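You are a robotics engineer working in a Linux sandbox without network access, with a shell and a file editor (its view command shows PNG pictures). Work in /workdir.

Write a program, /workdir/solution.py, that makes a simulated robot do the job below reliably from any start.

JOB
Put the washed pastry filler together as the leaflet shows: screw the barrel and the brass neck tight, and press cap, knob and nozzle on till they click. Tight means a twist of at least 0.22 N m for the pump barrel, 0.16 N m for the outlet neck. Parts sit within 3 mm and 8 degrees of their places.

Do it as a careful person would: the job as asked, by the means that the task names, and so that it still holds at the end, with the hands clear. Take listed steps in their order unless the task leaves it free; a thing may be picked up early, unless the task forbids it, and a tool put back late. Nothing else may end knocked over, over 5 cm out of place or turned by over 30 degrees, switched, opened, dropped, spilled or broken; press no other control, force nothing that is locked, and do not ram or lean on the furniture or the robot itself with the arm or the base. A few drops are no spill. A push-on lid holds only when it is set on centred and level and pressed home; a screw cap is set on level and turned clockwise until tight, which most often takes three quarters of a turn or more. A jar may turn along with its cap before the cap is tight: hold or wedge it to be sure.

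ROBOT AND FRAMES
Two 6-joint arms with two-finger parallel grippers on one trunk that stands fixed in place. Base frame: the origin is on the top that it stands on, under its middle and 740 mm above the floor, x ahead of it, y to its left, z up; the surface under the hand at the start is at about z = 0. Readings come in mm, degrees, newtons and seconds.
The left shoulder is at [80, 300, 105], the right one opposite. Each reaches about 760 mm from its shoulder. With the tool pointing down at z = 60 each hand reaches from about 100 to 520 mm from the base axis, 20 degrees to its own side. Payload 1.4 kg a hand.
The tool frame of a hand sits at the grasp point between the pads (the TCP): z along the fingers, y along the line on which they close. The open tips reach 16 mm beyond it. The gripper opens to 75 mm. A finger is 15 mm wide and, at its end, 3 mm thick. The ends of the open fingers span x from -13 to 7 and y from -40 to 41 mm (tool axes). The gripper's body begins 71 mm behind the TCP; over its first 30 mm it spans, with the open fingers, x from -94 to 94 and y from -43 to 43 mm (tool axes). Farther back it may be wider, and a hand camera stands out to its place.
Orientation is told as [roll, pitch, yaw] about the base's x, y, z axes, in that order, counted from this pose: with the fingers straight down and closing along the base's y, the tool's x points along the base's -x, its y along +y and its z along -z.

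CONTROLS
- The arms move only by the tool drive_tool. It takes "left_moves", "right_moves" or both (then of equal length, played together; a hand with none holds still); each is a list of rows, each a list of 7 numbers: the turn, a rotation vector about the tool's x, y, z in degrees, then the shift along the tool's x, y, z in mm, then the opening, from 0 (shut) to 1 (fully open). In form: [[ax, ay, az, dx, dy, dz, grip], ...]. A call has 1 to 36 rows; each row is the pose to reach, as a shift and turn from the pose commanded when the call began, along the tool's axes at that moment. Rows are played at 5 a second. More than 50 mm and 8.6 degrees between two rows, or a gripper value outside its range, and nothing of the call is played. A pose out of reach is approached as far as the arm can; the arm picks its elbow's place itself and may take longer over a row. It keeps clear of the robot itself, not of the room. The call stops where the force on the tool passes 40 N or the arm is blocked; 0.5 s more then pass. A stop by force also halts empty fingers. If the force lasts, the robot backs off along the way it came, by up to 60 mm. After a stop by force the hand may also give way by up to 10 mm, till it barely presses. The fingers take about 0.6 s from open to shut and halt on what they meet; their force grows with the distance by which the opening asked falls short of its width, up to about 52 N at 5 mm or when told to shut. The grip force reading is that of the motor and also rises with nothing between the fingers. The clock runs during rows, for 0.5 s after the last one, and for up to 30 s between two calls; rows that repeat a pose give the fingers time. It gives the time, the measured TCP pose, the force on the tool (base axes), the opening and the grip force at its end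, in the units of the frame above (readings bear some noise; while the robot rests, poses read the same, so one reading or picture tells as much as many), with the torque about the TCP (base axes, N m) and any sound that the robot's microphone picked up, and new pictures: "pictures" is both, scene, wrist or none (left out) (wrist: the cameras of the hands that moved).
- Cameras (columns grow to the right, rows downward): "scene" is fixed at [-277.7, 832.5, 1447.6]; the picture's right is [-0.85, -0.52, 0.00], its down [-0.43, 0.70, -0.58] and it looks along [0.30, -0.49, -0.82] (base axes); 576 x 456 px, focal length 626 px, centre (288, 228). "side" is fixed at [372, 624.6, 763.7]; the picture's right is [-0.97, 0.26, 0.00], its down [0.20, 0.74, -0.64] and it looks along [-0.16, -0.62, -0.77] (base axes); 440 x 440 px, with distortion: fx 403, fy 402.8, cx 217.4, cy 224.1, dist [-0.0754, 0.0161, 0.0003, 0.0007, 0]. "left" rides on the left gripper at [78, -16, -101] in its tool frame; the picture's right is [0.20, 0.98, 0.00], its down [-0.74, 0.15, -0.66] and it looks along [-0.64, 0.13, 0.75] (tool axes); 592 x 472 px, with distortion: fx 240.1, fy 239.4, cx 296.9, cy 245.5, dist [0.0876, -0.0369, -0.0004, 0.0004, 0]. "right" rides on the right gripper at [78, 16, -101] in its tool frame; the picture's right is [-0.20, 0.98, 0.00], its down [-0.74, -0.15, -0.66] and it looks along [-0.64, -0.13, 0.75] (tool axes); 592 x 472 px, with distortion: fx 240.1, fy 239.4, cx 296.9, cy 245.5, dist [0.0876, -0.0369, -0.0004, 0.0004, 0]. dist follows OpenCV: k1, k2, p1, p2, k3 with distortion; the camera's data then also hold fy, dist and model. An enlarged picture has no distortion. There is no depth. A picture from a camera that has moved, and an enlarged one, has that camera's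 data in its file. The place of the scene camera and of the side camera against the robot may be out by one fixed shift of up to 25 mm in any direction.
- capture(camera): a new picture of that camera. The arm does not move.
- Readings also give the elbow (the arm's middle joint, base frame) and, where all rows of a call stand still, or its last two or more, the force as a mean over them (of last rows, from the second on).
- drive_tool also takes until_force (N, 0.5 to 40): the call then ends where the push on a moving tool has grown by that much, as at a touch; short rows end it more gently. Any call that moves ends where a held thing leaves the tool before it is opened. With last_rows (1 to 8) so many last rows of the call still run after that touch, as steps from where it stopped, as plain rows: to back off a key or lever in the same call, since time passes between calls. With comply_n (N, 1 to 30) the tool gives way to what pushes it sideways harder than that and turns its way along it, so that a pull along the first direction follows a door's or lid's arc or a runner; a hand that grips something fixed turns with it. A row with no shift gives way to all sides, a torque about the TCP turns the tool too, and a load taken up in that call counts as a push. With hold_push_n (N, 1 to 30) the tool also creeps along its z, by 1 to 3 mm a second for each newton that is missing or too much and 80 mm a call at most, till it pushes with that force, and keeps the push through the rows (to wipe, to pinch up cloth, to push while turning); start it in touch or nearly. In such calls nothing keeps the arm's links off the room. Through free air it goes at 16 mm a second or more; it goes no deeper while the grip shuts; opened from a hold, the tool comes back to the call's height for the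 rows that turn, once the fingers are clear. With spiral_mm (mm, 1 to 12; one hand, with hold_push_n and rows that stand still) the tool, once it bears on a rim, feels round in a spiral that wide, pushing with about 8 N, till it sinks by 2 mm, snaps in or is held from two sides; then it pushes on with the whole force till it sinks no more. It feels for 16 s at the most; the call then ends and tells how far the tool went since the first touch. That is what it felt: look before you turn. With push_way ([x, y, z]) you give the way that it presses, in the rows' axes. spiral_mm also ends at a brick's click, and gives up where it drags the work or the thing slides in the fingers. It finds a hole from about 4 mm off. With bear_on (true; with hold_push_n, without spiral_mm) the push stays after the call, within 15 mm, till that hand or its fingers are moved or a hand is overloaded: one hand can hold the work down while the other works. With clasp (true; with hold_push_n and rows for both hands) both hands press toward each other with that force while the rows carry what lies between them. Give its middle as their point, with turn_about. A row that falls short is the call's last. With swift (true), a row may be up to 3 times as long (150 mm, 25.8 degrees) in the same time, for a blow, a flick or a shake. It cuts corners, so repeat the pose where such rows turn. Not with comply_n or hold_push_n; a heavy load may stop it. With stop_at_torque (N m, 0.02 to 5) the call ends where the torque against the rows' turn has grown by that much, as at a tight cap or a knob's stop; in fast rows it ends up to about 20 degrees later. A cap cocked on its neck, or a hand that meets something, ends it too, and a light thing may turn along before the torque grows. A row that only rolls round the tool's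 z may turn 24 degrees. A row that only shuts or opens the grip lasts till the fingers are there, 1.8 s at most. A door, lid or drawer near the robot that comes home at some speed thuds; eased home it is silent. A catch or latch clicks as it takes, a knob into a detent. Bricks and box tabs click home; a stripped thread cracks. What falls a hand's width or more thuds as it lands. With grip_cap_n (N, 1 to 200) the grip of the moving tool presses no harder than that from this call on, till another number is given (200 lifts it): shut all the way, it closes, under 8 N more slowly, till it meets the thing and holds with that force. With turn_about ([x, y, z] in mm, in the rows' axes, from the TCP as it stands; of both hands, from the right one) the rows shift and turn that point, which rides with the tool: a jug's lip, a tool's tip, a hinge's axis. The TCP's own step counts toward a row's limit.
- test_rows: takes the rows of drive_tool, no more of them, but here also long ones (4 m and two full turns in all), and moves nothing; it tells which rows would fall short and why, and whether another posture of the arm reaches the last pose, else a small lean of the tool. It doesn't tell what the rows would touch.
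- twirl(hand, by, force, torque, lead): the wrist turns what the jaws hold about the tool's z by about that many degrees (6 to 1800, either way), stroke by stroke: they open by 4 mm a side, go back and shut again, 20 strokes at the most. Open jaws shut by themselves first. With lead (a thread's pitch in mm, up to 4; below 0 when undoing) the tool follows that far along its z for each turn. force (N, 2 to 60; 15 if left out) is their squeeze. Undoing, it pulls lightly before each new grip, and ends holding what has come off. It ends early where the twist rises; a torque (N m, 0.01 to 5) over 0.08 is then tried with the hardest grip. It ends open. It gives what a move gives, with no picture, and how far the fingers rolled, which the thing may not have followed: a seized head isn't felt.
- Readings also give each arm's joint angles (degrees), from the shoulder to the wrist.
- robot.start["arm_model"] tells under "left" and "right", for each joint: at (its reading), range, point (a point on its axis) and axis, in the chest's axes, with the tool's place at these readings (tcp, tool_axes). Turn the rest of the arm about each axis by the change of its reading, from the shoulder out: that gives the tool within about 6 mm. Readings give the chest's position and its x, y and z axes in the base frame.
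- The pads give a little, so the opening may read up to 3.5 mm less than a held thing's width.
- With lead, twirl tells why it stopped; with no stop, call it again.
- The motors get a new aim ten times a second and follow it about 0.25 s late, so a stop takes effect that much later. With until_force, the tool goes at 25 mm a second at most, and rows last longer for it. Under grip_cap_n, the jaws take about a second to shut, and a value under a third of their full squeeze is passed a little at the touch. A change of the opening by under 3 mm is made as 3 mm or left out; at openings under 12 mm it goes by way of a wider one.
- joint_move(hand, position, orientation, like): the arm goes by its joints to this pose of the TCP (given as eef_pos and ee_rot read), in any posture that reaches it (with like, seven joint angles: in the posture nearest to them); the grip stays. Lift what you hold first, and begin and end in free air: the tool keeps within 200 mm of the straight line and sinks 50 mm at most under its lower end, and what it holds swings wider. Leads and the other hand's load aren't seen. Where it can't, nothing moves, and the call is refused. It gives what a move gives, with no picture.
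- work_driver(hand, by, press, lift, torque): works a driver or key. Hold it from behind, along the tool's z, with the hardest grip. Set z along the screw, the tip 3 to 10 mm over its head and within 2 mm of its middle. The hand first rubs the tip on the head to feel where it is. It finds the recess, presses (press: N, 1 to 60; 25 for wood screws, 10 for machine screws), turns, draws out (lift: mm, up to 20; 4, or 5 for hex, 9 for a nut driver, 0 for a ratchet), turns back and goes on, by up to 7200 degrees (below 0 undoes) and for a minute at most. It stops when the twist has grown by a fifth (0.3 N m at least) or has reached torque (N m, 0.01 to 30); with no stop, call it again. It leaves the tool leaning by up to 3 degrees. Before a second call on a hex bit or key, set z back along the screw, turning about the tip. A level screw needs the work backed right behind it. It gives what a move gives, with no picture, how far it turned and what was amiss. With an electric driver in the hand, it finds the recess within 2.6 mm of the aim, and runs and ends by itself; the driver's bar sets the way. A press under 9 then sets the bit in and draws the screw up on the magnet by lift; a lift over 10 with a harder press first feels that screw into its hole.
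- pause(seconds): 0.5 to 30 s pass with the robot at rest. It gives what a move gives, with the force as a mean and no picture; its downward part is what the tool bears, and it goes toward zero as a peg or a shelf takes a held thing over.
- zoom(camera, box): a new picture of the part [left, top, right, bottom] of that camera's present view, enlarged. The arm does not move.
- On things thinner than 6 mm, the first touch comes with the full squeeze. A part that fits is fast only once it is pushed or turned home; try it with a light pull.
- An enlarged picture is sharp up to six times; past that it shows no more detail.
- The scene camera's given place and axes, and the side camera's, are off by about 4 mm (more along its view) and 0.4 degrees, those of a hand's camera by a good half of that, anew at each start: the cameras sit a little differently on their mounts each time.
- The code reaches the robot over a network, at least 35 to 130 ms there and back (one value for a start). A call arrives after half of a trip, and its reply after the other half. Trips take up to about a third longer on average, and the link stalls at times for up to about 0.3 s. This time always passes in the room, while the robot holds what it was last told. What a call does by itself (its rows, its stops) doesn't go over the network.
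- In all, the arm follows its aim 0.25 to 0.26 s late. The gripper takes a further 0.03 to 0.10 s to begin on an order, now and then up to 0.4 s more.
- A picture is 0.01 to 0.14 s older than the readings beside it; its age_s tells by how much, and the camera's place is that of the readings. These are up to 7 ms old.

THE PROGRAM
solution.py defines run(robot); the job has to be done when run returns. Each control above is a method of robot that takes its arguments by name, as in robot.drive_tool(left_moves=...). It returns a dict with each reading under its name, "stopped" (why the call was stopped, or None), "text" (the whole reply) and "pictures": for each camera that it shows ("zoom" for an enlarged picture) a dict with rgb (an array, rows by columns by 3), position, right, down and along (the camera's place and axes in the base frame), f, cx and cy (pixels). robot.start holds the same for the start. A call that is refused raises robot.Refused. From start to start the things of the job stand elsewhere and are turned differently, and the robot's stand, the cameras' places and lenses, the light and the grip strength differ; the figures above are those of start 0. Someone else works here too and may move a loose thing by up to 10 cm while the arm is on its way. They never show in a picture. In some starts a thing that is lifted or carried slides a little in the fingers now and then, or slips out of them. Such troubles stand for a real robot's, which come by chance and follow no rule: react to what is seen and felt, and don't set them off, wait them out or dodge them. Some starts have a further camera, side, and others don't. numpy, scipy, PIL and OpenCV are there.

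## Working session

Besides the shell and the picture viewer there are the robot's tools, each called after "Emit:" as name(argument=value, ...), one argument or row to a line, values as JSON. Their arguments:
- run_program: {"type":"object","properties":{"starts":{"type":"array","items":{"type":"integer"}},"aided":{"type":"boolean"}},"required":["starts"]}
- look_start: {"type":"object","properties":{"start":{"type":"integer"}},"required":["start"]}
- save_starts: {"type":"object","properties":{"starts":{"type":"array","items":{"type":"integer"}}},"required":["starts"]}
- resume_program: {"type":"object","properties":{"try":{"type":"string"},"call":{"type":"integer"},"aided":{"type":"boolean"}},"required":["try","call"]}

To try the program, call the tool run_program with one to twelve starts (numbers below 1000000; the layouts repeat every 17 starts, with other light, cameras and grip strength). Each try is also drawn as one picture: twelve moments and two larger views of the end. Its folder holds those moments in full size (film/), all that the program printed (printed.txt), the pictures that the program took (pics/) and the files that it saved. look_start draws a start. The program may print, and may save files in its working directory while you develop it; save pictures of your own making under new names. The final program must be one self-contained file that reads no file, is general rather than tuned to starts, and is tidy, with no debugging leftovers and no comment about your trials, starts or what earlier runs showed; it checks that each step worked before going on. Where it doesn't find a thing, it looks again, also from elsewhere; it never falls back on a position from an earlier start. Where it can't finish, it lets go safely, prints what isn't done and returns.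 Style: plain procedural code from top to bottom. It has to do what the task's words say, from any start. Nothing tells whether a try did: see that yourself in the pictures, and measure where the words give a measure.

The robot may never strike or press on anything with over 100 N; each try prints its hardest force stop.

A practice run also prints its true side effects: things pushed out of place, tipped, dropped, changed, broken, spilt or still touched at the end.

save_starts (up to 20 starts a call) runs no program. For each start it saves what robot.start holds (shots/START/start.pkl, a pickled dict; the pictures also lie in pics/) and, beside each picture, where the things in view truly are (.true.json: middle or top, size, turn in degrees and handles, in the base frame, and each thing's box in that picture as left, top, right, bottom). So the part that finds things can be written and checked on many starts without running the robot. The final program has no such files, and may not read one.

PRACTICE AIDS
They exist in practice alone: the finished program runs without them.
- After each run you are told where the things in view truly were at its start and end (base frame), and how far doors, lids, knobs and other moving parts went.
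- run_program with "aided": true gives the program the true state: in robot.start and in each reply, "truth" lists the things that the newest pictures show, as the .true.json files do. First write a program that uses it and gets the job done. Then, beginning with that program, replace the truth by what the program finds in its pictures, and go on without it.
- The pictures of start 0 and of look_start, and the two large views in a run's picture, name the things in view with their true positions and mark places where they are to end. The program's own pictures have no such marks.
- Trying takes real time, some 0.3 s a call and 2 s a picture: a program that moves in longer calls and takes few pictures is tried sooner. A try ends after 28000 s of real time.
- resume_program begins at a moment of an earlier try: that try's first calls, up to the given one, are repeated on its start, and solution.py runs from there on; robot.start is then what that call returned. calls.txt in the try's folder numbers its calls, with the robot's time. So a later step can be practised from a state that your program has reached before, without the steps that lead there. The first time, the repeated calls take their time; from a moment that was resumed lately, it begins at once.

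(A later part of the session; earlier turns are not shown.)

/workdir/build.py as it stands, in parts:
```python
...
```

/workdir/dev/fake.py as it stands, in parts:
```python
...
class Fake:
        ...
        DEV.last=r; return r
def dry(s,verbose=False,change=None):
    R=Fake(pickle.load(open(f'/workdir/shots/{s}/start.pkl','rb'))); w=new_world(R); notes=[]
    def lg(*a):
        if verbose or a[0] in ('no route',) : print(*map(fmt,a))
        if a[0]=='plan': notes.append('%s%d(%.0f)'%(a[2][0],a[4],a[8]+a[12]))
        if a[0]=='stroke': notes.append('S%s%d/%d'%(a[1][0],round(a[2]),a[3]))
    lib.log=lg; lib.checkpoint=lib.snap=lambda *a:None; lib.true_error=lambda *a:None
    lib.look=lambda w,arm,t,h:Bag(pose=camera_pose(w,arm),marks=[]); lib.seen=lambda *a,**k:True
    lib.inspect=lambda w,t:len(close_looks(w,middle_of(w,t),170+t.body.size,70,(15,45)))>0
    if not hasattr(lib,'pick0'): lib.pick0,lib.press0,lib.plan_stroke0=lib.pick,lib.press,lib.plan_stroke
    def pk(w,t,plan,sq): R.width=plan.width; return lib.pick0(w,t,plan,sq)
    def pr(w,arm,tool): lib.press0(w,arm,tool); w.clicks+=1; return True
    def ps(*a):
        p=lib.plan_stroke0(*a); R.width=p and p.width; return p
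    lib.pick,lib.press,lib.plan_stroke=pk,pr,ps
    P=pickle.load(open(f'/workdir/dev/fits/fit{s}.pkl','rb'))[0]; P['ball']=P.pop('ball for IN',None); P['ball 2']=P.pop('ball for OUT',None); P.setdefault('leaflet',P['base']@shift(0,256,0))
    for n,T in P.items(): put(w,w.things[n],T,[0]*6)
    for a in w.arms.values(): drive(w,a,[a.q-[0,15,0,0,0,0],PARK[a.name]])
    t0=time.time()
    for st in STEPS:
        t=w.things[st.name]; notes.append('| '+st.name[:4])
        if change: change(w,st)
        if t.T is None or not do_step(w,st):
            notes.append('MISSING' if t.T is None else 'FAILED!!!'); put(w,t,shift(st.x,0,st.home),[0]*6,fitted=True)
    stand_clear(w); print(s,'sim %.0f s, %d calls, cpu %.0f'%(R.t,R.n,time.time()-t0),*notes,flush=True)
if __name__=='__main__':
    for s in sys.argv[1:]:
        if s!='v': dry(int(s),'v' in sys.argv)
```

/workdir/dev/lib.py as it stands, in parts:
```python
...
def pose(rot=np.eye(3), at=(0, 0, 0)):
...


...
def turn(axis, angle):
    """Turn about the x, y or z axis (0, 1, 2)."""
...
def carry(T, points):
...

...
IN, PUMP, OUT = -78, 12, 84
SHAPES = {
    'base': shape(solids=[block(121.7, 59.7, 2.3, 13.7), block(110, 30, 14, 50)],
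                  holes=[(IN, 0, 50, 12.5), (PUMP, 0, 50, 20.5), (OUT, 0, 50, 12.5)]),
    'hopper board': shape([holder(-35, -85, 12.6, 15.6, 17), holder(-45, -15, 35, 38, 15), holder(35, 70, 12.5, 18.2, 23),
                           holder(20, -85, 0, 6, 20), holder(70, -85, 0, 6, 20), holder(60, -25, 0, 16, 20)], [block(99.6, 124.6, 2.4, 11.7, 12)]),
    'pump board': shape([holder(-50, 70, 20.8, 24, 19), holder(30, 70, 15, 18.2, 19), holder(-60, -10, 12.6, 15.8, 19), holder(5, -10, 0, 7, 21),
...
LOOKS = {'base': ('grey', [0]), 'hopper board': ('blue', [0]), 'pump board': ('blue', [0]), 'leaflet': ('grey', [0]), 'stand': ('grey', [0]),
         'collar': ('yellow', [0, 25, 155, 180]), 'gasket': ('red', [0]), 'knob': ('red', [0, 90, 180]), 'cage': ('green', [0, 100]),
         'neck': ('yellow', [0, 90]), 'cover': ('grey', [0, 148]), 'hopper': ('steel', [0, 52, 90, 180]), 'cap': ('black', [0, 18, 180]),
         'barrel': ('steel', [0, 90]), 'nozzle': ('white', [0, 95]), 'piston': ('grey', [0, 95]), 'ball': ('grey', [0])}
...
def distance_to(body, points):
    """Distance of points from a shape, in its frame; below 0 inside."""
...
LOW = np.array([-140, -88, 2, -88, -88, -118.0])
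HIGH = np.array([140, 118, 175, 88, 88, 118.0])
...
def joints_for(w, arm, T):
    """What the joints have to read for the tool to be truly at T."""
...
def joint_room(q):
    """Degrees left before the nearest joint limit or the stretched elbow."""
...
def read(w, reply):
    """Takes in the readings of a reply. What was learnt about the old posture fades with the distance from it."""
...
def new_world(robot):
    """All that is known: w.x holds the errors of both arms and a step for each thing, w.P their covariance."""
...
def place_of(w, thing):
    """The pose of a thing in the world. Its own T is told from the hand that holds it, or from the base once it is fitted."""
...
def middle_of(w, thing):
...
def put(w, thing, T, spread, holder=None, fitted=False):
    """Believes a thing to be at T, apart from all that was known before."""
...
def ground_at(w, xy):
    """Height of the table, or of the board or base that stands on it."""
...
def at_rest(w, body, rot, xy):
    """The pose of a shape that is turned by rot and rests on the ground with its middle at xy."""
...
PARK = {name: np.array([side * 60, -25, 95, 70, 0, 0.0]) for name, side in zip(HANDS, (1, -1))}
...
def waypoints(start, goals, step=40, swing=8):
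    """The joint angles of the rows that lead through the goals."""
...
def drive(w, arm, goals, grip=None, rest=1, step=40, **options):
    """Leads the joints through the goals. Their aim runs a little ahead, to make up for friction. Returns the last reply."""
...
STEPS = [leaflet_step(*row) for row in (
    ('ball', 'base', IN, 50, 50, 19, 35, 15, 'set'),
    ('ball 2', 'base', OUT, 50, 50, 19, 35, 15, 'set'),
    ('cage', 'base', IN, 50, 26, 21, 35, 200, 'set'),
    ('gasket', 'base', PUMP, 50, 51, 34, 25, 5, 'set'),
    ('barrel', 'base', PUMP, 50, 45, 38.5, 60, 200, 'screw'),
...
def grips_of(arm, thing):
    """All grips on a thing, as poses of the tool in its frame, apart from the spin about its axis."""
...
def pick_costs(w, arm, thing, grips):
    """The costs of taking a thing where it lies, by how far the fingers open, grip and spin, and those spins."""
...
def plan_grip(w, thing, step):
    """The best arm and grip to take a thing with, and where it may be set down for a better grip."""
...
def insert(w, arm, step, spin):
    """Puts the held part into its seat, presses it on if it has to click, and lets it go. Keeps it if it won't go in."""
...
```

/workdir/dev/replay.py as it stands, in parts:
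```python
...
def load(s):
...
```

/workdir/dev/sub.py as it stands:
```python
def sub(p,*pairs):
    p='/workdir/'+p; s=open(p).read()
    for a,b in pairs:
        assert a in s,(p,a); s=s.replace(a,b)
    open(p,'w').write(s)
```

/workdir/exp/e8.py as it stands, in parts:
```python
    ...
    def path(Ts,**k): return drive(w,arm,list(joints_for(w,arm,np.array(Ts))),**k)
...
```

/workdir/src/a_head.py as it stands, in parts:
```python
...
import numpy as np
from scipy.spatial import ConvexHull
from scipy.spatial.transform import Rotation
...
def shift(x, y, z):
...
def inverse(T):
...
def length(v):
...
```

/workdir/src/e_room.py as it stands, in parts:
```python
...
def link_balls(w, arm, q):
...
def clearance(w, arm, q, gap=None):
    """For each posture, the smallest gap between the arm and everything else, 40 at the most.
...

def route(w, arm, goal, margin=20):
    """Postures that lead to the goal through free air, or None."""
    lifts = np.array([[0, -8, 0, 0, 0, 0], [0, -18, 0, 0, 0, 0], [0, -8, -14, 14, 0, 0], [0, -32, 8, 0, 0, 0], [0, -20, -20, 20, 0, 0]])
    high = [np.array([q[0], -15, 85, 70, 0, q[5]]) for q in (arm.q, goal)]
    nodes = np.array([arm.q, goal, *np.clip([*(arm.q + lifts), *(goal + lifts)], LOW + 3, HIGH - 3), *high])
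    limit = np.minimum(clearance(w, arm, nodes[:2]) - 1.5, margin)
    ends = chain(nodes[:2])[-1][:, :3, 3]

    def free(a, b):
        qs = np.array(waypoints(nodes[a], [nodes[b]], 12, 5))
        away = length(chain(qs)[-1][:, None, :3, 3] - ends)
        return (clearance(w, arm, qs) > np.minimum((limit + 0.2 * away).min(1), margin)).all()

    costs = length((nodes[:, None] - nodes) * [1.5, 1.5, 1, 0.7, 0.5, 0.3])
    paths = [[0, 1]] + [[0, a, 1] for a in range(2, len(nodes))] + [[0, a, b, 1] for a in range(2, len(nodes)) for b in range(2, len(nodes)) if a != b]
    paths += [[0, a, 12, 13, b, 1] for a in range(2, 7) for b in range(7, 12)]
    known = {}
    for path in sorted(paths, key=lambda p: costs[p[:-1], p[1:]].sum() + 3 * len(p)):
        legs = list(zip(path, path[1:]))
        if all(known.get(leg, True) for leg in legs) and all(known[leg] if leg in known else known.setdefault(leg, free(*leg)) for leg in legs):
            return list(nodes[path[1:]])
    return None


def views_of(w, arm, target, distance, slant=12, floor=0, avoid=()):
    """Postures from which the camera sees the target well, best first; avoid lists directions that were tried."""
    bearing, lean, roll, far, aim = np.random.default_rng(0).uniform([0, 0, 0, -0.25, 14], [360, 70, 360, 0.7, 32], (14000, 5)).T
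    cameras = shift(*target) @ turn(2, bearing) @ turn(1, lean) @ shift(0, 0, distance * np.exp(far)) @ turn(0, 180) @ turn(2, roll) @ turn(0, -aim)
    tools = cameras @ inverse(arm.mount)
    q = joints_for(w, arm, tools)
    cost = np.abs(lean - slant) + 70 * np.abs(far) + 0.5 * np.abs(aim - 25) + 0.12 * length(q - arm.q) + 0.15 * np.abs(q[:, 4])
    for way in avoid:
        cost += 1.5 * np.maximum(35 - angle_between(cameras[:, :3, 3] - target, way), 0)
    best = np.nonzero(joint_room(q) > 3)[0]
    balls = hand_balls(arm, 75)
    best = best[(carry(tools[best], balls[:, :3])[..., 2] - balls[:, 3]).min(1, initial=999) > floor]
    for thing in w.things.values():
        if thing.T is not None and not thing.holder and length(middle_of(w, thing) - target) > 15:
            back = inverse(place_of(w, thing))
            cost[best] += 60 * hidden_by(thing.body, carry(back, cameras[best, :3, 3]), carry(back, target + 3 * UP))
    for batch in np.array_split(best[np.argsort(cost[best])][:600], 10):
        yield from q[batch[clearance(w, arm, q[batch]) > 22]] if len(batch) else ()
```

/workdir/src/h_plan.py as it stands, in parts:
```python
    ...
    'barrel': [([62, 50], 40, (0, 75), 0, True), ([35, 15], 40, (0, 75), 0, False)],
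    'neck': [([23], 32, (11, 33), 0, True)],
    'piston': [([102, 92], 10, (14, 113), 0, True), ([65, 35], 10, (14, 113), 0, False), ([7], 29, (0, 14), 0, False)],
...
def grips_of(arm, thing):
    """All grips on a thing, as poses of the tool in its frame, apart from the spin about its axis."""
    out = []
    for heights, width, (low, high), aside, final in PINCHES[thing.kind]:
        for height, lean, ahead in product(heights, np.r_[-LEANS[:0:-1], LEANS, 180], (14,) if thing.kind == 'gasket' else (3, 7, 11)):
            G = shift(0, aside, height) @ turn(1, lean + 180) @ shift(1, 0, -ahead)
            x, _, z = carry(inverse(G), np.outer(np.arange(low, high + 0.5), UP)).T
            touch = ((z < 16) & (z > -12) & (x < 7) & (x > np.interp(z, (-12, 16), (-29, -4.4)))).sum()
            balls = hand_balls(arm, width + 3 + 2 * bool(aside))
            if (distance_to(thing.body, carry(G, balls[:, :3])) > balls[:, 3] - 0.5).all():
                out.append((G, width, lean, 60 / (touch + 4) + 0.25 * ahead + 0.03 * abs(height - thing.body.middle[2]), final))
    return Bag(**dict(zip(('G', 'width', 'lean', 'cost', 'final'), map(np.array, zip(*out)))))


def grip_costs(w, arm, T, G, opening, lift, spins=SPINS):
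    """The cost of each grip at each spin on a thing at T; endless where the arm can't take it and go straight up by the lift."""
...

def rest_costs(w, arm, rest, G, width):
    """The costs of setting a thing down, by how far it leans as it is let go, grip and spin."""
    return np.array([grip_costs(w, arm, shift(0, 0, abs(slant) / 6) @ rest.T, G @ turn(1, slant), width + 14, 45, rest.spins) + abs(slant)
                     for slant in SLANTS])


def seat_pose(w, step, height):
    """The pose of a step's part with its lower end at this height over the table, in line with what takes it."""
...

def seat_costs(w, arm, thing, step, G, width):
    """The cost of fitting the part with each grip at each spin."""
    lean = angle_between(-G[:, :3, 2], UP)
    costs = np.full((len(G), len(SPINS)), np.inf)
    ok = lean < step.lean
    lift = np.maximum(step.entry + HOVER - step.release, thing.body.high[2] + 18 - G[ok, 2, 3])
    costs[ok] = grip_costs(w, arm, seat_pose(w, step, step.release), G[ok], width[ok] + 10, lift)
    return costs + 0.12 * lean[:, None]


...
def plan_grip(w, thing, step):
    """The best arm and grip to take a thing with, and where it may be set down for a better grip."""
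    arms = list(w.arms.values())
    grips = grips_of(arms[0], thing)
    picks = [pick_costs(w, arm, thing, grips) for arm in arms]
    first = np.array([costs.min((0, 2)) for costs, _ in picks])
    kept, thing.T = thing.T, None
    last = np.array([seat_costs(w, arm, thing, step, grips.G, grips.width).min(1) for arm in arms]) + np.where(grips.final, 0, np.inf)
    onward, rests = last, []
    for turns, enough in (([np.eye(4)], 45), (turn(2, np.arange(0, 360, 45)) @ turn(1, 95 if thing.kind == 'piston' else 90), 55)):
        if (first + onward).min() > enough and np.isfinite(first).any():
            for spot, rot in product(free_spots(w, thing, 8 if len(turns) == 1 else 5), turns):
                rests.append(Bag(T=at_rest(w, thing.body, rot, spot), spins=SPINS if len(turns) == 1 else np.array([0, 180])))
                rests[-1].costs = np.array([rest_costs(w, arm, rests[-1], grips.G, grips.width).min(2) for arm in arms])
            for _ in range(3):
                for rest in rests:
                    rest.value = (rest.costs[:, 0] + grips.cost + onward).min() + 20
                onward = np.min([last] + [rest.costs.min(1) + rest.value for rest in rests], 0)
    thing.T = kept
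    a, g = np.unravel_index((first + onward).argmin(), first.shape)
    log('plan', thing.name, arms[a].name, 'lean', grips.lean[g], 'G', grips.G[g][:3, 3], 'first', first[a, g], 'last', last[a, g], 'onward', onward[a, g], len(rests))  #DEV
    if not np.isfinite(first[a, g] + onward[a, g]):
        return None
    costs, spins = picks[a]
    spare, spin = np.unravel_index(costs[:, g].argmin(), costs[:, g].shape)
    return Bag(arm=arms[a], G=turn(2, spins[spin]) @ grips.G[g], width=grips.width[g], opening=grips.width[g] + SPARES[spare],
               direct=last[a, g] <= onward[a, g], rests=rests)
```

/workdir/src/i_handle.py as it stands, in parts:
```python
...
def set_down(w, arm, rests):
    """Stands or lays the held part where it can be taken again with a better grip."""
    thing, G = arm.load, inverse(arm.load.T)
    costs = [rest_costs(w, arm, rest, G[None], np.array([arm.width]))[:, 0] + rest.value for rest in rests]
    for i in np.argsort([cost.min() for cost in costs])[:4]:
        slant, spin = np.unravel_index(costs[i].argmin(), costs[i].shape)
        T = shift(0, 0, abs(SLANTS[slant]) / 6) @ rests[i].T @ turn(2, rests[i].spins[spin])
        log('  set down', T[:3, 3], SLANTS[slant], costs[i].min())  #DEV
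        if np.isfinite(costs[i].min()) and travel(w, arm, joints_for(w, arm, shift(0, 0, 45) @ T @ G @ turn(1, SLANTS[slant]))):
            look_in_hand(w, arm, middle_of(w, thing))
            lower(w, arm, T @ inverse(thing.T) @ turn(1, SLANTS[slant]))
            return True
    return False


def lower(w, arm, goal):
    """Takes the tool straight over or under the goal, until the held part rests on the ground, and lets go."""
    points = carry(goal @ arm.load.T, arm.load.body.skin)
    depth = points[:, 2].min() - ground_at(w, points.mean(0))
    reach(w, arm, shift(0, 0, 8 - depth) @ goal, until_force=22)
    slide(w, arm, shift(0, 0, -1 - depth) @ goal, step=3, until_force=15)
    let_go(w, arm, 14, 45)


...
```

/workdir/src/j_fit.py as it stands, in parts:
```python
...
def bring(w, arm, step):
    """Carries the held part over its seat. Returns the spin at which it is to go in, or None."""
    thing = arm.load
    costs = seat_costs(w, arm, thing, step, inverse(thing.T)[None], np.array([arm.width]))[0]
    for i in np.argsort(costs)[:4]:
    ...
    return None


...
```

```bash
cd /workdir && export OMP_NUM_THREADS=1 OPENBLAS_NUM_THREADS=1; (python3 dev/fake.py v 11 > /tmp/o1 2>&1 & python3 dev/fake.py v 12 > /tmp/o2 2>&1; wait); python3 dev/fake.py v 10 > /tmp/o3; grep -A8 "plan cage" /tmp/o1 | grep -v "reach\|gap" | head -20; echo; grep -A8 "plan cage" /tmp/o3 | grep -v "reach\|gap" | head -20; echo; grep -A9 "plan piston" /tmp/o2 | grep -v "reach\|gap" | head -14; python3 - <<'EOF'
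import sys; sys.path.insert(0,'/workdir/dev')
from lib import *
for s,n in ((11,'cage'),(10,'cage'),(2,'cage'),(12,'piston'),(13,'neck')):
    P=pickle.load(open(f'/workdir/dev/fits/fit{s}.pkl','rb'))[0]; print(s,n,carry(P[n],SHAPES[n].middle),P[n][:3,:3].T.ravel())
print({k:carry(v,SHAPES[k.split(' for')[0]].middle).round() for k,v in P.items()})
EOF
```

```text
plan cage left lean -90 G [-11.0 0.0 8.0] first 11.57 last inf onward 68.15 48
  close cage [-0.5 0.2 1.4 -0.0 -0.0 0.0]
  set down [190.0 20.0 0.0] 0 inf
  set down [130.0 100.0 0.0] 0 inf
  set down [130.0 -80.0 0.0] 0 inf
--
plan cage left lean -90 G [-11.0 0.0 8.0] first 11.60 last inf onward 68.15 48
  close cage [-0.3 0.1 1.3 -0.0 -0.0 -0.1]
  set down [190.0 20.0 0.0] 0 inf
  set down [130.0 100.0 0.0] 0 inf
  set down [130.0 -80.0 0.0] 0 inf
--
plan cage left lean -90 G [-11.0 0.0 8.0] first 11.60 last inf onward 68.15 48
  close cage [-0.3 0.1 1.3 -0.0 -0.0 -0.1]
  set down [190.0 20.0 0.0] 0 inf
  set down [130.0 100.0 0.0] 0 inf
  set down [130.0 -80.0 0.0] 0 inf
--
plan cage left lean -90 G [-11.0 0.0 8.0] first 11.60 last inf onward 68.15 48
  close cage [-0.3 0.1 1.3 -0.0 -0.0 -0.1]

plan cage left lean 90 G [11.0 0.0 10.0] first 11.89 last inf onward 68.36 48
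  close cage [-0.0 0.2 1.2 0.0 -0.0 0.1]
  set down [150.0 -23.0 14.0] -12 86.64
plan cage left lean 90 G [11.0 0.0 10.0] first 11.03 last inf onward 68.37 48
  close cage [0.2 0.0 1.4 -0.1 0.0 -0.0]
  set down [150.0 -23.0 12.0] 0 68.79
plan cage left lean 44 G [6.9 0.0 46.6] first 22.56 last inf onward 34.33 48
  close cage [0.74 -0.11 0.57 -0.02 0.01 -0.04]
  set down [190.0 120.0 0.0] 0 34.32
plan cage left lean 0 G [-1.0 0.0 45.0] first 9.74 last 3.73 onward 3.73 0
  close cage [-0.1 0.1 1.2 0.0 -0.0 -0.1]
  over seat [-0.08 0.31 -0.20 -0.02 0.02 0.15]

plan piston left lean 90 G [7.0 0.0 8.0] first 13.28 last inf onward 69.53 46
  close piston [-0.02 -0.04 0.66 0.06 -0.00 -0.02]
  set down [190.0 163.0 15.4] 0 69.98
plan piston left lean -66 G [-10.5 0.0 68.6] first 16.46 last inf onward 35.35 6
  close piston [-0.03 0.28 0.18 -0.04 0.01 -0.02]
  set down [130.0 80.0 0.0] 0 35.35
11 cage [289. 443.  10.] [-0.91  0.13 -0.4  -0.34  0.32  0.88  0.25  0.94 -0.25]
10 cage [203. 499.  10.] [-0.12 -0.28 -0.95 -0.69 -0.67  0.28 -0.71  0.69 -0.12]
2 cage [151. 272.  10.] [-0.14  0.   -0.99  0.    1.    0.    0.99  0.   -0.14]
12 piston [416.   131.7   10.03] [ 0.01 -0.09 -1.   -1.    0.   -0.01  0.    1.   -0.09]
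13 neck [ 502. -172.   15.] [-0.   -0.   -1.    0.43 -0.91 -0.   -0.91 -0.43  0.  ]
{'ball for IN': array([173., -25.,  27.]), 'ball for OUT': array([138.,  11.,  27.]), 'cage': array([ 39., 118.,  23.]), 'hopper': array([234., 169.,  56.]), 'cover': array([144., 108.,  27.]), 'gasket': array([209.,  25.,  23.]), 'piston': array([ 643., -326.,   70.]), 'collar': array([ 420., -465.,    7.]), 'barrel': array([ 572., -152.,   32.]), 'cap': array([ 554., -395.,   20.]), 'knob': array([ 458., -272.,   25.]), 'neck': array([ 502., -172.,   15.]), 'nozzle': array([ 620., -240.,   21.]), 'pump board': array([ 562., -293.,   12.]), 'base': array([375., -99.,  26.]), 'hopper board': array([184.,  85.,  13.]), 'leaflet': array([551., 101., 134.])}
```

```bash
cd /workdir && python3 - <<'EOF'
import sys,re; sys.path.insert(0,'dev')
from sub import sub
s=open('src/e_room.py').read()
a=s.index('def route('); b=s.index('def views_of(')
s=s[:a]+'''def route(w, arm, goal, margin=20):
    """Postures that lead to the goal through free air, or None. The margin shrinks toward ends that have less."""
    ends = np.array([arm.q, goal])
    tools = link_balls(w, arm, ends)[0]
    lifts = [[0, -8, 0, 0, 0, 0], [0, -18, 0, 0, 0, 0], [0, -8, -14, 14, 0, 0], [0, -32, 8, 0, 0, 0], [0, -20, -20, 20, 0, 0]]
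    strays = np.random.default_rng(0).normal([0, -12, 0, 0, 0, 0], [20, 14, 18, 25, 25, 25], (30, 6))
    nodes = np.r_[np.clip(ends[:, None] + np.r_[lifts, strays], LOW + 3, HIGH - 3).reshape(-1, 6),
                  [[q[0], -15, 85, 70, 0, q[5]] for q in ends],
                  *[joints_for(w, arm, shift(0, 0, up) @ tools @ shift(0, 0, -back)) for up, back in ((40, 0), (100, 0), (20, 50))]]
    limit = np.minimum(clearance(w, arm, ends) - 1.5, margin)

    def free(qs):
        away = length(link_balls(w, arm, qs)[0][:, None, :3, 3] - tools[:, :3, 3])
        return clearance(w, arm, qs) > np.minimum((limit + 0.2 * away).min(1), margin)

    nodes = nodes[joint_room(nodes) > 0]
    nodes = np.r_[ends, nodes[free(nodes)]]
    costs, passed = length((nodes[:, None] - nodes) * [1.5, 1.5, 1, 0.7, 0.5, 0.3]) + 3, set()
    for _ in range(250):
        onward, path = dijkstra(costs, indices=1, return_predecessors=True)[1], [0]
        while path[-1] > 1 or len(path) == 1:
            path.append(onward[path[-1]])
        if path[-1] < 0:
            break
        for a, b in zip(path, path[1:]):
            if (a, b) not in passed and not free(np.array(waypoints(nodes[a], [nodes[b]], 12, 5))).all():
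                costs[[a, b]] += 2
                costs[:, [a, b]] += 2
                costs[a, b] = costs[b, a] = np.inf
                break
            passed.add((a, b))
        else:
            return list(nodes[path[1:]])
    return None


'''+s[b:]
open('src/e_room.py','w').write(s)
sub('src/a_head.py',("from scipy.spatial import ConvexHull","from scipy.sparse.csgraph import dijkstra\nfrom scipy.spatial import ConvexHull"))
sub('src/h_plan.py',
("""    'neck': [([23], 32, (11, 33), 0, True)],""","""    'neck': [([23], 32, (11, 33), 0, True), ([40], 16, (33, 45), 0, False), ([4], 24, (0, 11), 0, False)],"""),
('''def rest_costs(w, arm, rest, G, width):
    """The costs of setting a thing down, by how far it leans as it is let go, grip and spin."""
    return np.array([grip_costs(w, arm, shift(0, 0, abs(slant) / 6) @ rest.T,''','''def rest_costs(w, arm, rest, G, width, drop=0):
    """The costs of setting a thing down, by how far it leans as it is let go, grip and spin."""
    return np.array([grip_costs(w, arm, shift(0, 0, drop + abs(slant) / 6) @ rest.T,'''),
("def seat_costs(w, arm, thing, step, G, width):","def seat_costs(w, arm, thing, step, G, width, slack=0):"),
("    ok = lean < step.lean\n","    ok = lean < step.lean + 3 * slack\n"),
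("seat_pose(w, step, step.release), G[ok], width[ok] + 10, lift)","seat_pose(w, step, step.release + slack), G[ok], width[ok] + 10, lift - slack)"))
sub('src/i_handle.py',
("rest_costs(w, arm, rest, G[None], np.array([arm.width]))[:, 0]","rest_costs(w, arm, rest, G[None], np.array([arm.width]), 3)[:, 0]"),
("    points = carry(goal @ arm.load.T, arm.load.body.skin)\n    depth = points[:, 2].min() - ground_at(w, points.mean(0))\n",
 "    points = carry(goal @ arm.load.T, arm.load.body.skin)\n    tips = carry(goal, [(x, y * arm.gap / 2, 16) for x in (-4.4, 7) for y in (-1, 1)])\n    depth = min(points[:, 2].min(), tips[:, 2].min() - 1) - ground_at(w, points.mean(0))\n"))
sub('src/j_fit.py',("inverse(thing.T)[None], np.array([arm.width]))[0]","inverse(thing.T)[None], np.array([arm.width]), 2)[0]"))
sub('dev/fake.py',("    P=pickle.load(open(f'/workdir/dev/fits/fit{s}.pkl'","    if not os.path.exists(f'/workdir/dev/fits/fit{s}.pkl'): return\n    P=pickle.load(open(f'/workdir/dev/fits/fit{s}.pkl'"))
EOF
python3 build.py; export OMP_NUM_THREADS=1 OPENBLAS_NUM_THREADS=1; (python3 dev/fake.py 0 1 2 3 5 6 7 > /tmp/o1 2>&1 & python3 dev/fake.py 9 10 11 12 13 > /tmp/o2 2>&1; wait); cat /tmp/o1 /tmp/o2 | cut -c1-330; ls dev/fits
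```

```text
1772 lines
0 sim 813 s, 409 calls, cpu 32 | ball l0(24) | ball l0(30) | cage l0(14) | gask l0(24) | barr l44(36) Sl10/135 | neck l-129(56) r44(20) Sr20/150 | pist r-30(13) | cap r-20(22) | knob r-150(66) l58(23) | nozz r-90(67) r-58(26) | coll r10(21) | hopp l-30(13) | cove l-20(16)
1 sim 738 s, 387 calls, cpu 32 | ball l0(23) | ball l0(24) | cage l0(14) | gask l0(21) | barr l90(60) l-58(18) Sl0/150 | neck l90(50) l44(20) Sl0/150 | pist l-37(22) | cap l10(27) | knob l-20(15) | nozz r51(31) | coll l-10(20) | hopp l-30(13) | cove l-10(17)
2 sim 845 s, 459 calls, cpu 59 | ball l0(25) | ball r10(36) | cage l-90(80) r44(54) r-10(15) | gask l10(31) | barr r-90(47) r-58(18) Sr0/150 | neck r-90(51) r-58(21) Sr0/105 | pist r90(67) r-30(15) | cap r-10(20) | knob r-20(15) | nozz r-114(70) r-58(25) | coll r0(20) | hopp l-30(13) | cove l-20(16)
3 sim 704 s, 362 calls, cpu 14 | ball l0(24) | ball l0(30) | cage l0(14) | gask l0(23) | barr r44(18) Sl10/135 | neck r-58(20) Sr20/150 | pist r-30(14) | cap r30(22) | knob r-20(16) | nozz r51(24) | coll r-20(23) | hopp l-30(13) | cove l-20(16)
5 sim 707 s, 374 calls, cpu 19 | ball l0(23) | ball l0(24) | cage l0(13) | gask l0(21) | barr l-20(13) Sl0/150 | neck l-90(61) l-58(21) Sl0/150 | pist l-37(21) | cap l-10(24) | knob l-37(24) | nozz r58(35) | coll l-10(21) | hopp l-30(13) | cove l-10(15)
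6 sim 803 s, 433 calls, cpu 34 | ball l0(25) | ball r10(36) | cage l-10(15) | gask l10(31) | barr r-10(10) Sr0/150 | neck r37(22) Sr0/105 | pist r-30(13) | cap r-10(20) | knob r-150(68) r-150(69) r-150(69) r-150(69) l58(29) | nozz r51(26) | coll r10(16) | hopp l-30(13) | cove l-20(16)
7 sim 768 s, 384 calls, cpu 35 | ball l0(24) | ball l0(26) | cage l0(13) | gask l0(22) | barr r-114(47) l44(18) Sl0/150 | neck r44(23) Sl10/150 | pist r-37(16) | cap r-20(28) | knob l-20(17) | nozz r90(70) r58(32) | coll r10(21) | hopp l-30(13) | cove l-10(15)
9 sim 723 s, 398 calls, cpu 31 | ball l0(24) | ball l10(36) | cage l-10(15) | gask l0(25) | barr r-58(29) Sr0/150 | neck r51(21) Sr0/90 | pist r-66(62) r-30(14) | cap r-10(21) | knob r-20(15) | nozz r-114(60) r-58(26) | coll r-30(21) | hopp l-30(13) | cove l-20(16)
10 sim 778 s, 399 calls, cpu 33 | ball l0(23) | ball l0(24) | cage l90(80) l44(55) l0(13) | gask l0(22) | barr r-30(16) Sl0/150 | neck r44(20) Sl0/150 | pist l-30(18) | cap l-10(24) | knob l-20(15) | nozz r90(61) r-58(24) | coll r20(28) | hopp l-30(13) | cove l-10(15)
11 sim 929 s, 536 calls, cpu 104 | ball l0(24) | ball l0(30) | cage l-90(80) l-90(80) l-90(80) l-90(80) l-90(80) l-90(80) l-90(80) l-90(80) l-90(80) l-90(80) FAILED!!! | gask l0(22) | barr r-114(47) l44(18) Sl10/135 | neck r-90(53) r-58(21) Sr20/150 | pist r-30(13) | cap r-20(22) | knob r-20(15) | nozz r-114(57) r-58(26) | coll 
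12 sim 717 s, 383 calls, cpu 28 | ball l0(23) | ball l0(23) | cage l0(14) | gask l0(21) | barr l44(25) Sl0/150 | neck l44(26) Sl0/150 | pist l90(83) l-66(52) l-30(14) | cap l-10(19) | knob l-20(15) | nozz r-58(27) | coll l-10(23) | hopp l-30(13) | cove l-10(15)
13 sim 617 s, 329 calls, cpu 24 | ball r0(24) | ball r0(25) | cage l-20(17) | gask r0(22) | barr r51(27) Sr0/150 | neck l-165(inf) l-165(inf) l-165(inf) l-165(inf) l-165(inf) l-165(inf) l-165(inf) l-165(inf) l-165(inf) l-165(inf) FAILED!!! | pist r-51(26) | cap r-20(27) | knob r-20(15) | nozz r-129(71) r-58(25) | coll r-10(23) |
fit0.pkl
fit1.pkl
fit10.pkl
fit11.pkl
fit12.pkl
fit13.pkl
fit2.pkl
fit3.pkl
fit5.pkl
fit6.pkl
fit7.pkl
fit8.pkl
fit9.pkl
```

```bash
cd /workdir && export OMP_NUM_THREADS=1 OPENBLAS_NUM_THREADS=1; cat > /tmp/t33.py <<'EOF'
import sys; sys.path.insert(0,'/workdir/dev')
from fake import *
import lib
def upto(s,name):
    R=Fake(pickle.load(open(f'/workdir/shots/{s}/start.pkl','rb'))); w=new_world(R)
    P=pickle.load(open(f'/workdir/dev/fits/fit{s}.pkl','rb'))[0]; P['ball']=P.pop('ball for IN',None); P['ball 2']=P.pop('ball for OUT',None); P.setdefault('leaflet',P['base']@shift(0,256,0))
    for n,T in P.items(): put(w,w.things[n],T,[0]*6)
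    for a in w.arms.values(): drive(w,a,[a.q-[0,15,0,0,0,0],PARK[a.name]])
    for st in STEPS:
        if st.name==name: return w,w.things[name],st
        put(w,w.things[st.name],shift(st.x,0,st.home),[0]*6,fitted=True)
if __name__=='__main__':
    lib.log=lambda *a:print(*map(fmt,a))
    w,t,st=upto(11,'cage'); p=plan_grip(w,t,st); kept=t.T; t.T=None
    print(p.G.round(2))
    g=grips_of(p.arm,t); i=np.argmin([np.abs(G[2]-p.G[2]).sum()+abs(wd-p.width) for G,wd in zip(g.G,g.width)]); print(g.lean[i],g.G[i].round(1))
    for r in p.rests:
        c=rest_costs(w,p.arm,r,p.G[None],np.array([p.width])).min(); c0=r.costs[0,:,i].min()
        if np.isfinite(c) or np.isfinite(c0): print(r.T[:3,3],r.T[:3,2],c,c0,r.value)
    w,t,st=upto(13,'neck')
    for a in w.arms.values():
        g=grips_of(a,t); c,sp=pick_costs(w,a,t,g); c=c.min((0,2)); print(a.name,[(int(l),int(wd),round(x)) for l,wd,x in zip(g.lean,g.width,c) if np.isfinite(x)])
EOF
python3 /tmp/t33.py 2>&1 | cut -c1-600; python3 - <<'EOF'
import cv2
im=cv2.imread('/workdir/shots/13/pics/000_scene.png'); cv2.imwrite('/tmp/m.jpg',cv2.resize(im,None,fx=2,fy=2,interpolation=cv2.INTER_CUBIC))
EOF
```

```text
plan cage left lean -90 G [-11.0 0.0 8.0] first 11.57 last inf onward 68.15 48
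[[ 0.    0.91  0.41 -4.54]
 [-0.    0.41 -0.91 10.02]
 [-1.    0.    0.    8.  ]
 [ 0.    0.    0.    1.  ]]
-90 [[  0.   0.   1. -11.]
 [  0.   1.   0.   0.]
 [ -1.   0.   0.   8.]
 [  0.   0.   0.   1.]]
[167.  20.  12.] [1. 0. 0.] inf 3.0431628250848286 97.51543349032079
[173.74   3.74  12.  ] [0.71 0.71 0.  ] inf 4.395599656443567 79.14382300442757
[213.  20.  12.] [-1.  0.  0.] inf 5.650931022678226 98.02490399516556
[206.26  36.26  12.  ] [-0.71 -0.71  0.  ] inf 3.087191470984278 66.32398401153472
[190.  43.  12.] [-0. -1.  0.] inf 2.6973314597406315 66.29724703420061
[173.74  36.26  12.  ] [ 0.71 -0.71  0.  ] inf 2.653346841289666 79.1088792634873
[107. 100.  12.] [1. 0. 0.] inf 3.053142172809695 66.56538379151768
[113.74  83.74  12.  ] [0.71 0.71 0.  ] inf 5.075003319153257 75.25953479858939
[153. 100.  12.] [-1.  0.  0.] inf 4.00289142057131 98.03720261739127
[146.26 116.26  12.  ] [-0.71 -0.71  0.  ] inf 2.9908337483066725 97.39764122585464
[130. 123.  12.] [-0. -1.  0.] inf 2.5696191581046204 65.58264674418263
[113.74 116.26  12.  ] [ 0.71 -0.71  0.  ] inf 2.6256041403365358 67.07817597322997
[107. -80.  12.] [1. 0. 0.] inf 3.4698498737671724 66.91884513051433
[153. -80.  12.] [-1.  0.  0.] inf 3.6118779834479975 98.09203862257735
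[146.26 -63.74  12.  ] [-0.71 -0.71  0.  ] inf 3.3263538258287095 78.10424873730481
[130. -57.  12.] [-0. -1.  0.] inf 3.0233044594398044 77.90411180128459
[113.74 -63.74  12.  ] [ 0.71 -0.71  0.  ] inf 23.50401350984158 78.5663117758373
[513.74 283.74  12.  ] [0.71 0.71 0.  ] inf 20.138248305435255 107.1377795559249
[530. 277.  12.] [0. 1. 0.] inf 22.257697367144793 109.3071352667958
[530. 323.  12.] [-0. -1.  0.] inf 24.738257837901415 130.02032975622177
[513.74 316.26  12.  ] [ 0.71 -0.71  0.  ] inf 19.769775780534292 101.87647494928127
left []
right []
```

View /tmp/m.jpg

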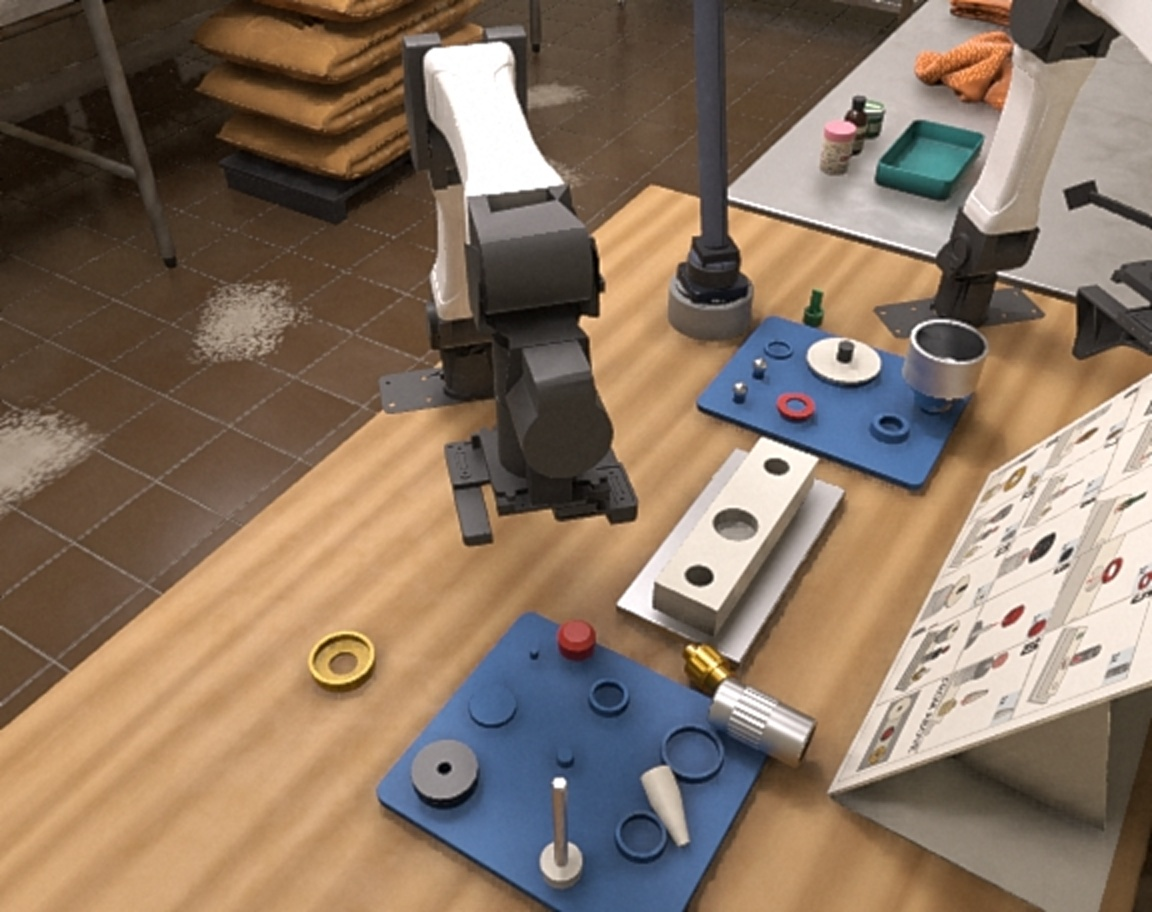

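```bash
cd /workdir && python3 - <<'EOF'
import sys,re; sys.path.insert(0,'dev')
from sub import sub
sub('src/h_plan.py',
("(14,) if thing.kind == 'gasket' else (3, 7, 11)):","(14,) if thing.kind == 'gasket' else (3, 7, 11, 13.5)):"),
("""                out.append((G, width, lean, 60 / (touch + 4) + 0.25 * ahead + 0.03 * abs(height - thing.body.middle[2]), final))
""","""                cost = 60 / (touch + 4) + 0.25 * ahead + 0.03 * abs(height - thing.body.middle[2]) + 30 * (ahead == 13.5)
                out.append((G, width, lean, cost, final))
    for lean, ahead in product((-90, 90), (5, 9, 12)) if thing.kind in ('cage', 'neck', 'knob', 'nozzle') else ():
        out.append((pose(at=thing.body.middle) @ turn(1, lean + 180) @ turn(2, 90) @ shift(1, 0, -ahead), thing.body.high[2], lean, 12 + ahead, False))
"""),
("""    return Bag(arm=arms[a], G=turn""","""    for rest in rests:
        rest.spins = rest.spins - spins[spin]
    return Bag(arm=arms[a], G=turn"""))
sub('dev/fake.py',
("def dry(s,verbose=False,change=None):","""def scatter(seed):
    rng=np.random.default_rng(seed)
    def change(w,st):
        t=w.things[st.name]
        if t.T is None: return
        c=middle_of(w,t); kept=t.T; t.T=None
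        for _ in range(300):
            tilt=rng.choice([x for x in LOOKS[t.kind][1] if x not in (25,155,148,52,18)]) if t.kind not in ('hopper',) else 0
            a=rng.uniform(0,6.3); xy=c[:2]+rng.uniform(30,100)*np.array([np.cos(a),np.sin(a)])
            T=at_rest(w,t.body,turn(2,rng.uniform(0,360))@turn(1,tilt)@turn(2,rng.uniform(0,360)),xy); pts=carry(T,t.body.cloud)
            if xy[0]>40 and len({ground_at(w,p) for p in pts[::5]})==1 and ground_at(w,xy)<13 and all(distance_to(o.body,carry(inverse(place_of(w,o)),pts[pts[:,2]>pts[:,2].min()+1.5])).min()>1 for o in w.things.values() if o.T is not None): kept=T; break
        t.T=kept
    return change
def dry(s,verbose=False,change=None):"""),
("        if s!='v': dry(int(s),'v' in sys.argv)","        if s!='v': dry(int(s)%100,'v' in sys.argv,scatter(int(s)) if int(s)>=100 else None)"))
EOF
python3 build.py; export OMP_NUM_THREADS=1 OPENBLAS_NUM_THREADS=1; (python3 dev/fake.py 6 8 13 100 101 102 103 105 > /tmp/o1 2>&1 & python3 dev/fake.py 11 12 106 107 109 110 111 113 > /tmp/o2 2>&1; wait); cat /tmp/o1 /tmp/o2 | cut -c1-400 | sed 's/l-165(inf) //g'
```

```text
1777 lines
6 sim 727 s, 379 calls, cpu 21 | ball l0(25) | ball r10(36) | cage l-10(15) | gask l10(31) | barr r-10(10) Sr0/150 | neck r37(22) Sr0/105 | pist r-30(13) | cap r-10(20) | knob r-150(68) l58(29) | nozz r51(26) | coll r10(16) | hopp l-30(13) | cove l-20(16)
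8 sim 750 s, 374 calls, cpu 32 | ball l0(24) | ball l0(30) | cage l0(15) | gask l0(22) | barr r58(22) Sl10/135 | neck r51(32) Sr20/150 | pist r-30(13) | cap r-20(22) | knob r-150(66) l58(24) | nozz FAILED!!! | coll r20(16) | hopp l-30(12) | cove l-20(15)
13 sim 747 s, 393 calls, cpu 29 | ball r0(24) | ball r0(25) | cage l-20(17) | gask r0(22) | barr r51(27) Sr0/150 | neck r90(77) r-58(20) Sr10/135 | pist r-51(26) | cap r-20(27) | knob r-20(15) | nozz r-129(71) r-58(24) | coll r-10(23) | hopp l-30(13) | cove r-20(16)
0 sim 855 s, 445 calls, cpu 33 | ball l0(28) | ball l0(33) | cage l0(14) | gask FAILED!!! | barr r51(21) Sl10/135 | neck r0(12) Sr20/150 | pist r58(52) l-30(13) | cap r-143(60) l44(19) | knob r-20(15) | nozz r-90(55) r-58(24) | coll r-150(101) l90(47) r44(18) | hopp l-30(13) | cove l-20(15
1 sim 706 s, 366 calls, cpu 15 | ball l0(26) | ball l0(28) | cage l-30(17) | gask FAILED!!! | barr l-20(12) Sl0/150 | neck l-10(12) Sl0/150 | pist l-30(19) | cap l10(29) | knob l44(21) | nozz r-58(27) | coll r-143(90) l44(20) | hopp l-30(13) | cove l-30(22)
2 sim 943 s, 486 calls, cpu 50 | ball l0(28) | ball r0(30) | cage l90(82) l-90(81) r44(69) r-10(20) | gask r0(31) | barr r90(55) r-58(18) Sr0/150 | neck r-58(25) Sr0/105 | pist r-30(13) | cap r-150(73) l66(50) l44(22) | knob r44(21) | nozz r-10(14) | coll r-150(110) l90(51) r44(20) | hopp l-30(13) | cove l-20(16)
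no route [61.0 27.6 93.9 56.4 -31.9 91.1] [-60.0 -25.0 95.0 70.0 0.0 0.0]
3 sim 874 s, 456 calls, cpu 35 | ball l0(27) | ball l-10(37) | cage l122(87) r44(76) l-10(19) | gask l0(27) | barr r-20(10) Sl10/135 | neck r-90(51) r-58(21) Sr20/150 | pist r-30(15) | cap r136(106) l66(45) l44(18) | knob r-90(49) l44(21) | nozz r-20(15) | coll r10(24) | hopp l-30(12) | cove l-20(15)
5 sim 983 s, 511 calls, cpu 37 | ball l0(27) | ball l0(27) | cage l90(81) l44(69) l0(18) | gask l0(26) | barr r51(33) r51(32) r51(32) r51(32) r51(32) r51(32) r51(32) r51(32) r51(32) r51(32) FAILED!!! | neck l-10(13) Sl0/150 | pist r90(73) l-30(15) | cap l20(32) | knob r-58(45) | nozz l-10(17) | coll l0(22) | hopp l-30(13) | cove l-10(15)
11 sim 819 s, 434 calls, cpu 63 | ball l0(24) | ball l0(30) | cage l-90(80) r44(67) l-10(19) | gask l0(22) | barr r-114(47) l44(18) Sl10/135 | neck r-90(53) r-58(21) Sr20/150 | pist r-30(13) | cap r-20(22) | knob r-20(15) | nozz r-114(57) r-58(26) | coll r10(21) | hopp l-30(13) | cove l-20(15)
12 sim 717 s, 383 calls, cpu 30 | ball l0(23) | ball l0(23) | cage l0(14) | gask l0(21) | barr l44(25) Sl0/150 | neck l44(26) Sl0/150 | pist l90(83) l-66(52) l-30(14) | cap l-10(19) | knob l-20(15) | nozz r-58(27) | coll l-10(23) | hopp l-30(13) | cove l-10(15)
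6 sim 912 s, 466 calls, cpu 31 | ball l0(28) | ball r10(43) | cage l-10(16) | gask l10(40) | barr r-20(12) Sr0/150 | neck r-10(14) Sr0/105 | pist r-90(61) r-30(14) | cap r-150(73) l66(50) l44(22) | knob r-150(68) l58(29) | nozz r-10(14) | coll r-150(110) l90(51) r44(20) | hopp l-30(16) | cove l-20(16)
7 sim 812 s, 407 calls, cpu 29 | ball l0(27) | ball l0(32) | cage l0(13) | gask FAILED!!! | barr r-20(16) Sl0/150 | neck r-10(13) Sl10/150 | pist r-37(16) | cap r-150(104) l66(45) l44(17) | knob l-20(17) | nozz r-90(77) r-58(25) | coll r10(24) | hopp l-30(13) | cove l-10(15)
9 sim 835 s, 448 calls, cpu 35 | ball l0(28) | ball r0(37) | cage l90(81) r-90(80) l44(70) l-10(17) | gask FAILED!!! | barr r-20(10) Sr0/150 | neck r0(12) Sr0/90 | pist r-30(14) | cap r-143(62) l44(20) | knob r-150(69) l58(24) | nozz r-10(14) | coll r0(23) | hopp l-30(13) | cove l-20(16)
10 sim 812 s, 416 calls, cpu 36 | ball l0(27) | ball l-10(35) | cage l90(81) l44(69) l0(18) | gask l10(35) | barr r90(49) l-58(18) Sl0/150 | neck r0(16) Sl0/150 | pist r-44(20) | cap l-10(21) | knob r51(27) | nozz r-114(61) l-58(25) | coll r20(33) | hopp l-30(12) | cove l-10(15)
11 sim 795 s, 409 calls, cpu 21 | ball l0(27) | ball l0(33) | cage l0(14) | gask FAILED!!! | barr r-20(10) Sl10/135 | neck r58(41) Sr20/150 | pist r58(50) l-30(14) | cap r-20(22) | knob r58(24) | nozz r-10(15) | coll r-150(101) l90(47) r44(18) | hopp l-30(13) | cove l-20(15)
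13 sim 729 s, 386 calls, cpu 20 | ball r0(27) | ball r0(31) | cage l-44(43) l-10(15) | gask r0(28) | barr r51(41) Sr0/150 | neck r-20(18) Sr10/135 | pist r51(69) r-30(15) | cap r-10(23) | knob r-20(18) | nozz r-30(22) | coll r10(26) | hopp l-30(13) | cove r-20(15)
```

```bash
cd /workdir && export OMP_NUM_THREADS=1 OPENBLAS_NUM_THREADS=1; python3 dev/fake.py v 105 > /tmp/o1 & cat > /tmp/t34.py <<'EOF'
import sys; sys.path.insert(0,'/tmp')
from t33 import *
lib.log=lambda *a:print(*map(fmt,a))
w,t,st=upto(8,'nozzle'); print(middle_of(w,t),t.T[:3,2]); 
for a in w.arms.values(): print(len(list(views_of(w,a,middle_of(w,t),200,15))))
print({k:middle_of(w,v).round() for k,v in w.things.items()})
w,t,st=upto(0,'gasket')
for z in (0,12):
  t.T=shift(*((200,80) if z==0 else (380,290)),z)
  for a in w.arms.values():
    g=grips_of(a,t); c,sp=pick_costs(w,a,t,g); c=c.min((0,2)); print(z,a.name,[(int(l),G[2,3].round(1),round(x)) for l,G,x in zip(g.lean,g.G,c) if np.isfinite(x)])
EOF
python3 /tmp/t34.py | cut -c1-900; wait; grep -A9 "plan barrel" /tmp/o1 | head -22; python3 -c "
import json
for t in json.load(open('/workdir/shots/8/pics/000_scene.true.json'))['things']: print(t['name'],t['centre'],t['tilt'])" | grep nozz
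```

```text
[ 343. -140.   10.] [ 0.97 -0.17 -0.2 ]
116
341
{'base': array([345.,  15.,  26.]), 'hopper board': array([337., 277.,  13.]), 'pump board': array([ 340., -255.,   12.]), 'leaflet': array([601.,  15., 134.]), 'stand': array([ 25.,   0., 250.]), 'collar': array([ 220., -363.,   15.]), 'gasket': array([345.,   3.,  36.]), 'knob': array([345.,   3., 154.]), 'cage': array([345.,  93.,  44.]), 'neck': array([345., -69.,  62.]), 'cover': array([331., 323.,  27.]), 'hopper': array([437., 306.,  56.]), 'cap': array([345.,   3., 112.]), 'barrel': array([345.,   3.,  76.]), 'nozzle': array([ 343., -140.,   10.]), 'piston': array([345.,   3.,  96.]), 'ball': array([345.,  93.,  27.]), 'ball 2': array([345., -69.,  27.])}
0 left [(0, np.float64(17.4), 21)]
0 right [(0, np.float64(17.4), 23)]
12 left [(0, np.float64(17.4), 25)]
12 right []
plan barrel right lean 51 G [1.7 0.0 52.7] first 9.29 last 23.33 onward 23.33 0
   reach [-0.66 0.45 -0.15]
   reach [-0.2 0.5 -1.3]
   reach [0.2 -0.1 -1.5]
   reach [0.26 -0.02 -0.37]
  close barrel [0.29 -0.25 0.23 0.04 0.01 0.04]
  gap 40 40
  set down [140.9 115.9 20.0] 0 2.00
   reach [0.03 0.07 -0.80]
plan barrel right lean 51 G [4.8 0.0 55.2] first 8.83 last 23.05 onward 23.05 0
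   reach [0.10 0.18 0.29]
   reach [-0.1 -0.1 -1.2]
   reach [-0.3 0.0 -1.2]
  close barrel [0.79 0.26 0.86 -0.04 0.00 0.05]
  gap 40 40
  set down [140.8 115.9 20.0] 0 1.72
   reach [-0.3 0.1 -1.2]
plan barrel right lean 51 G [4.8 0.0 55.2] first 8.83 last 23.05 onward 23.05 0
   reach [0.10 0.18 0.29]
   reach [-0.1 -0.1 -1.2]
   reach [-0.3 0.0 -1.2]
  close barrel [0.79 0.26 0.86 -0.04 0.00 0.05]
nozzle [343.0, -140.0, 10.0] 102
```

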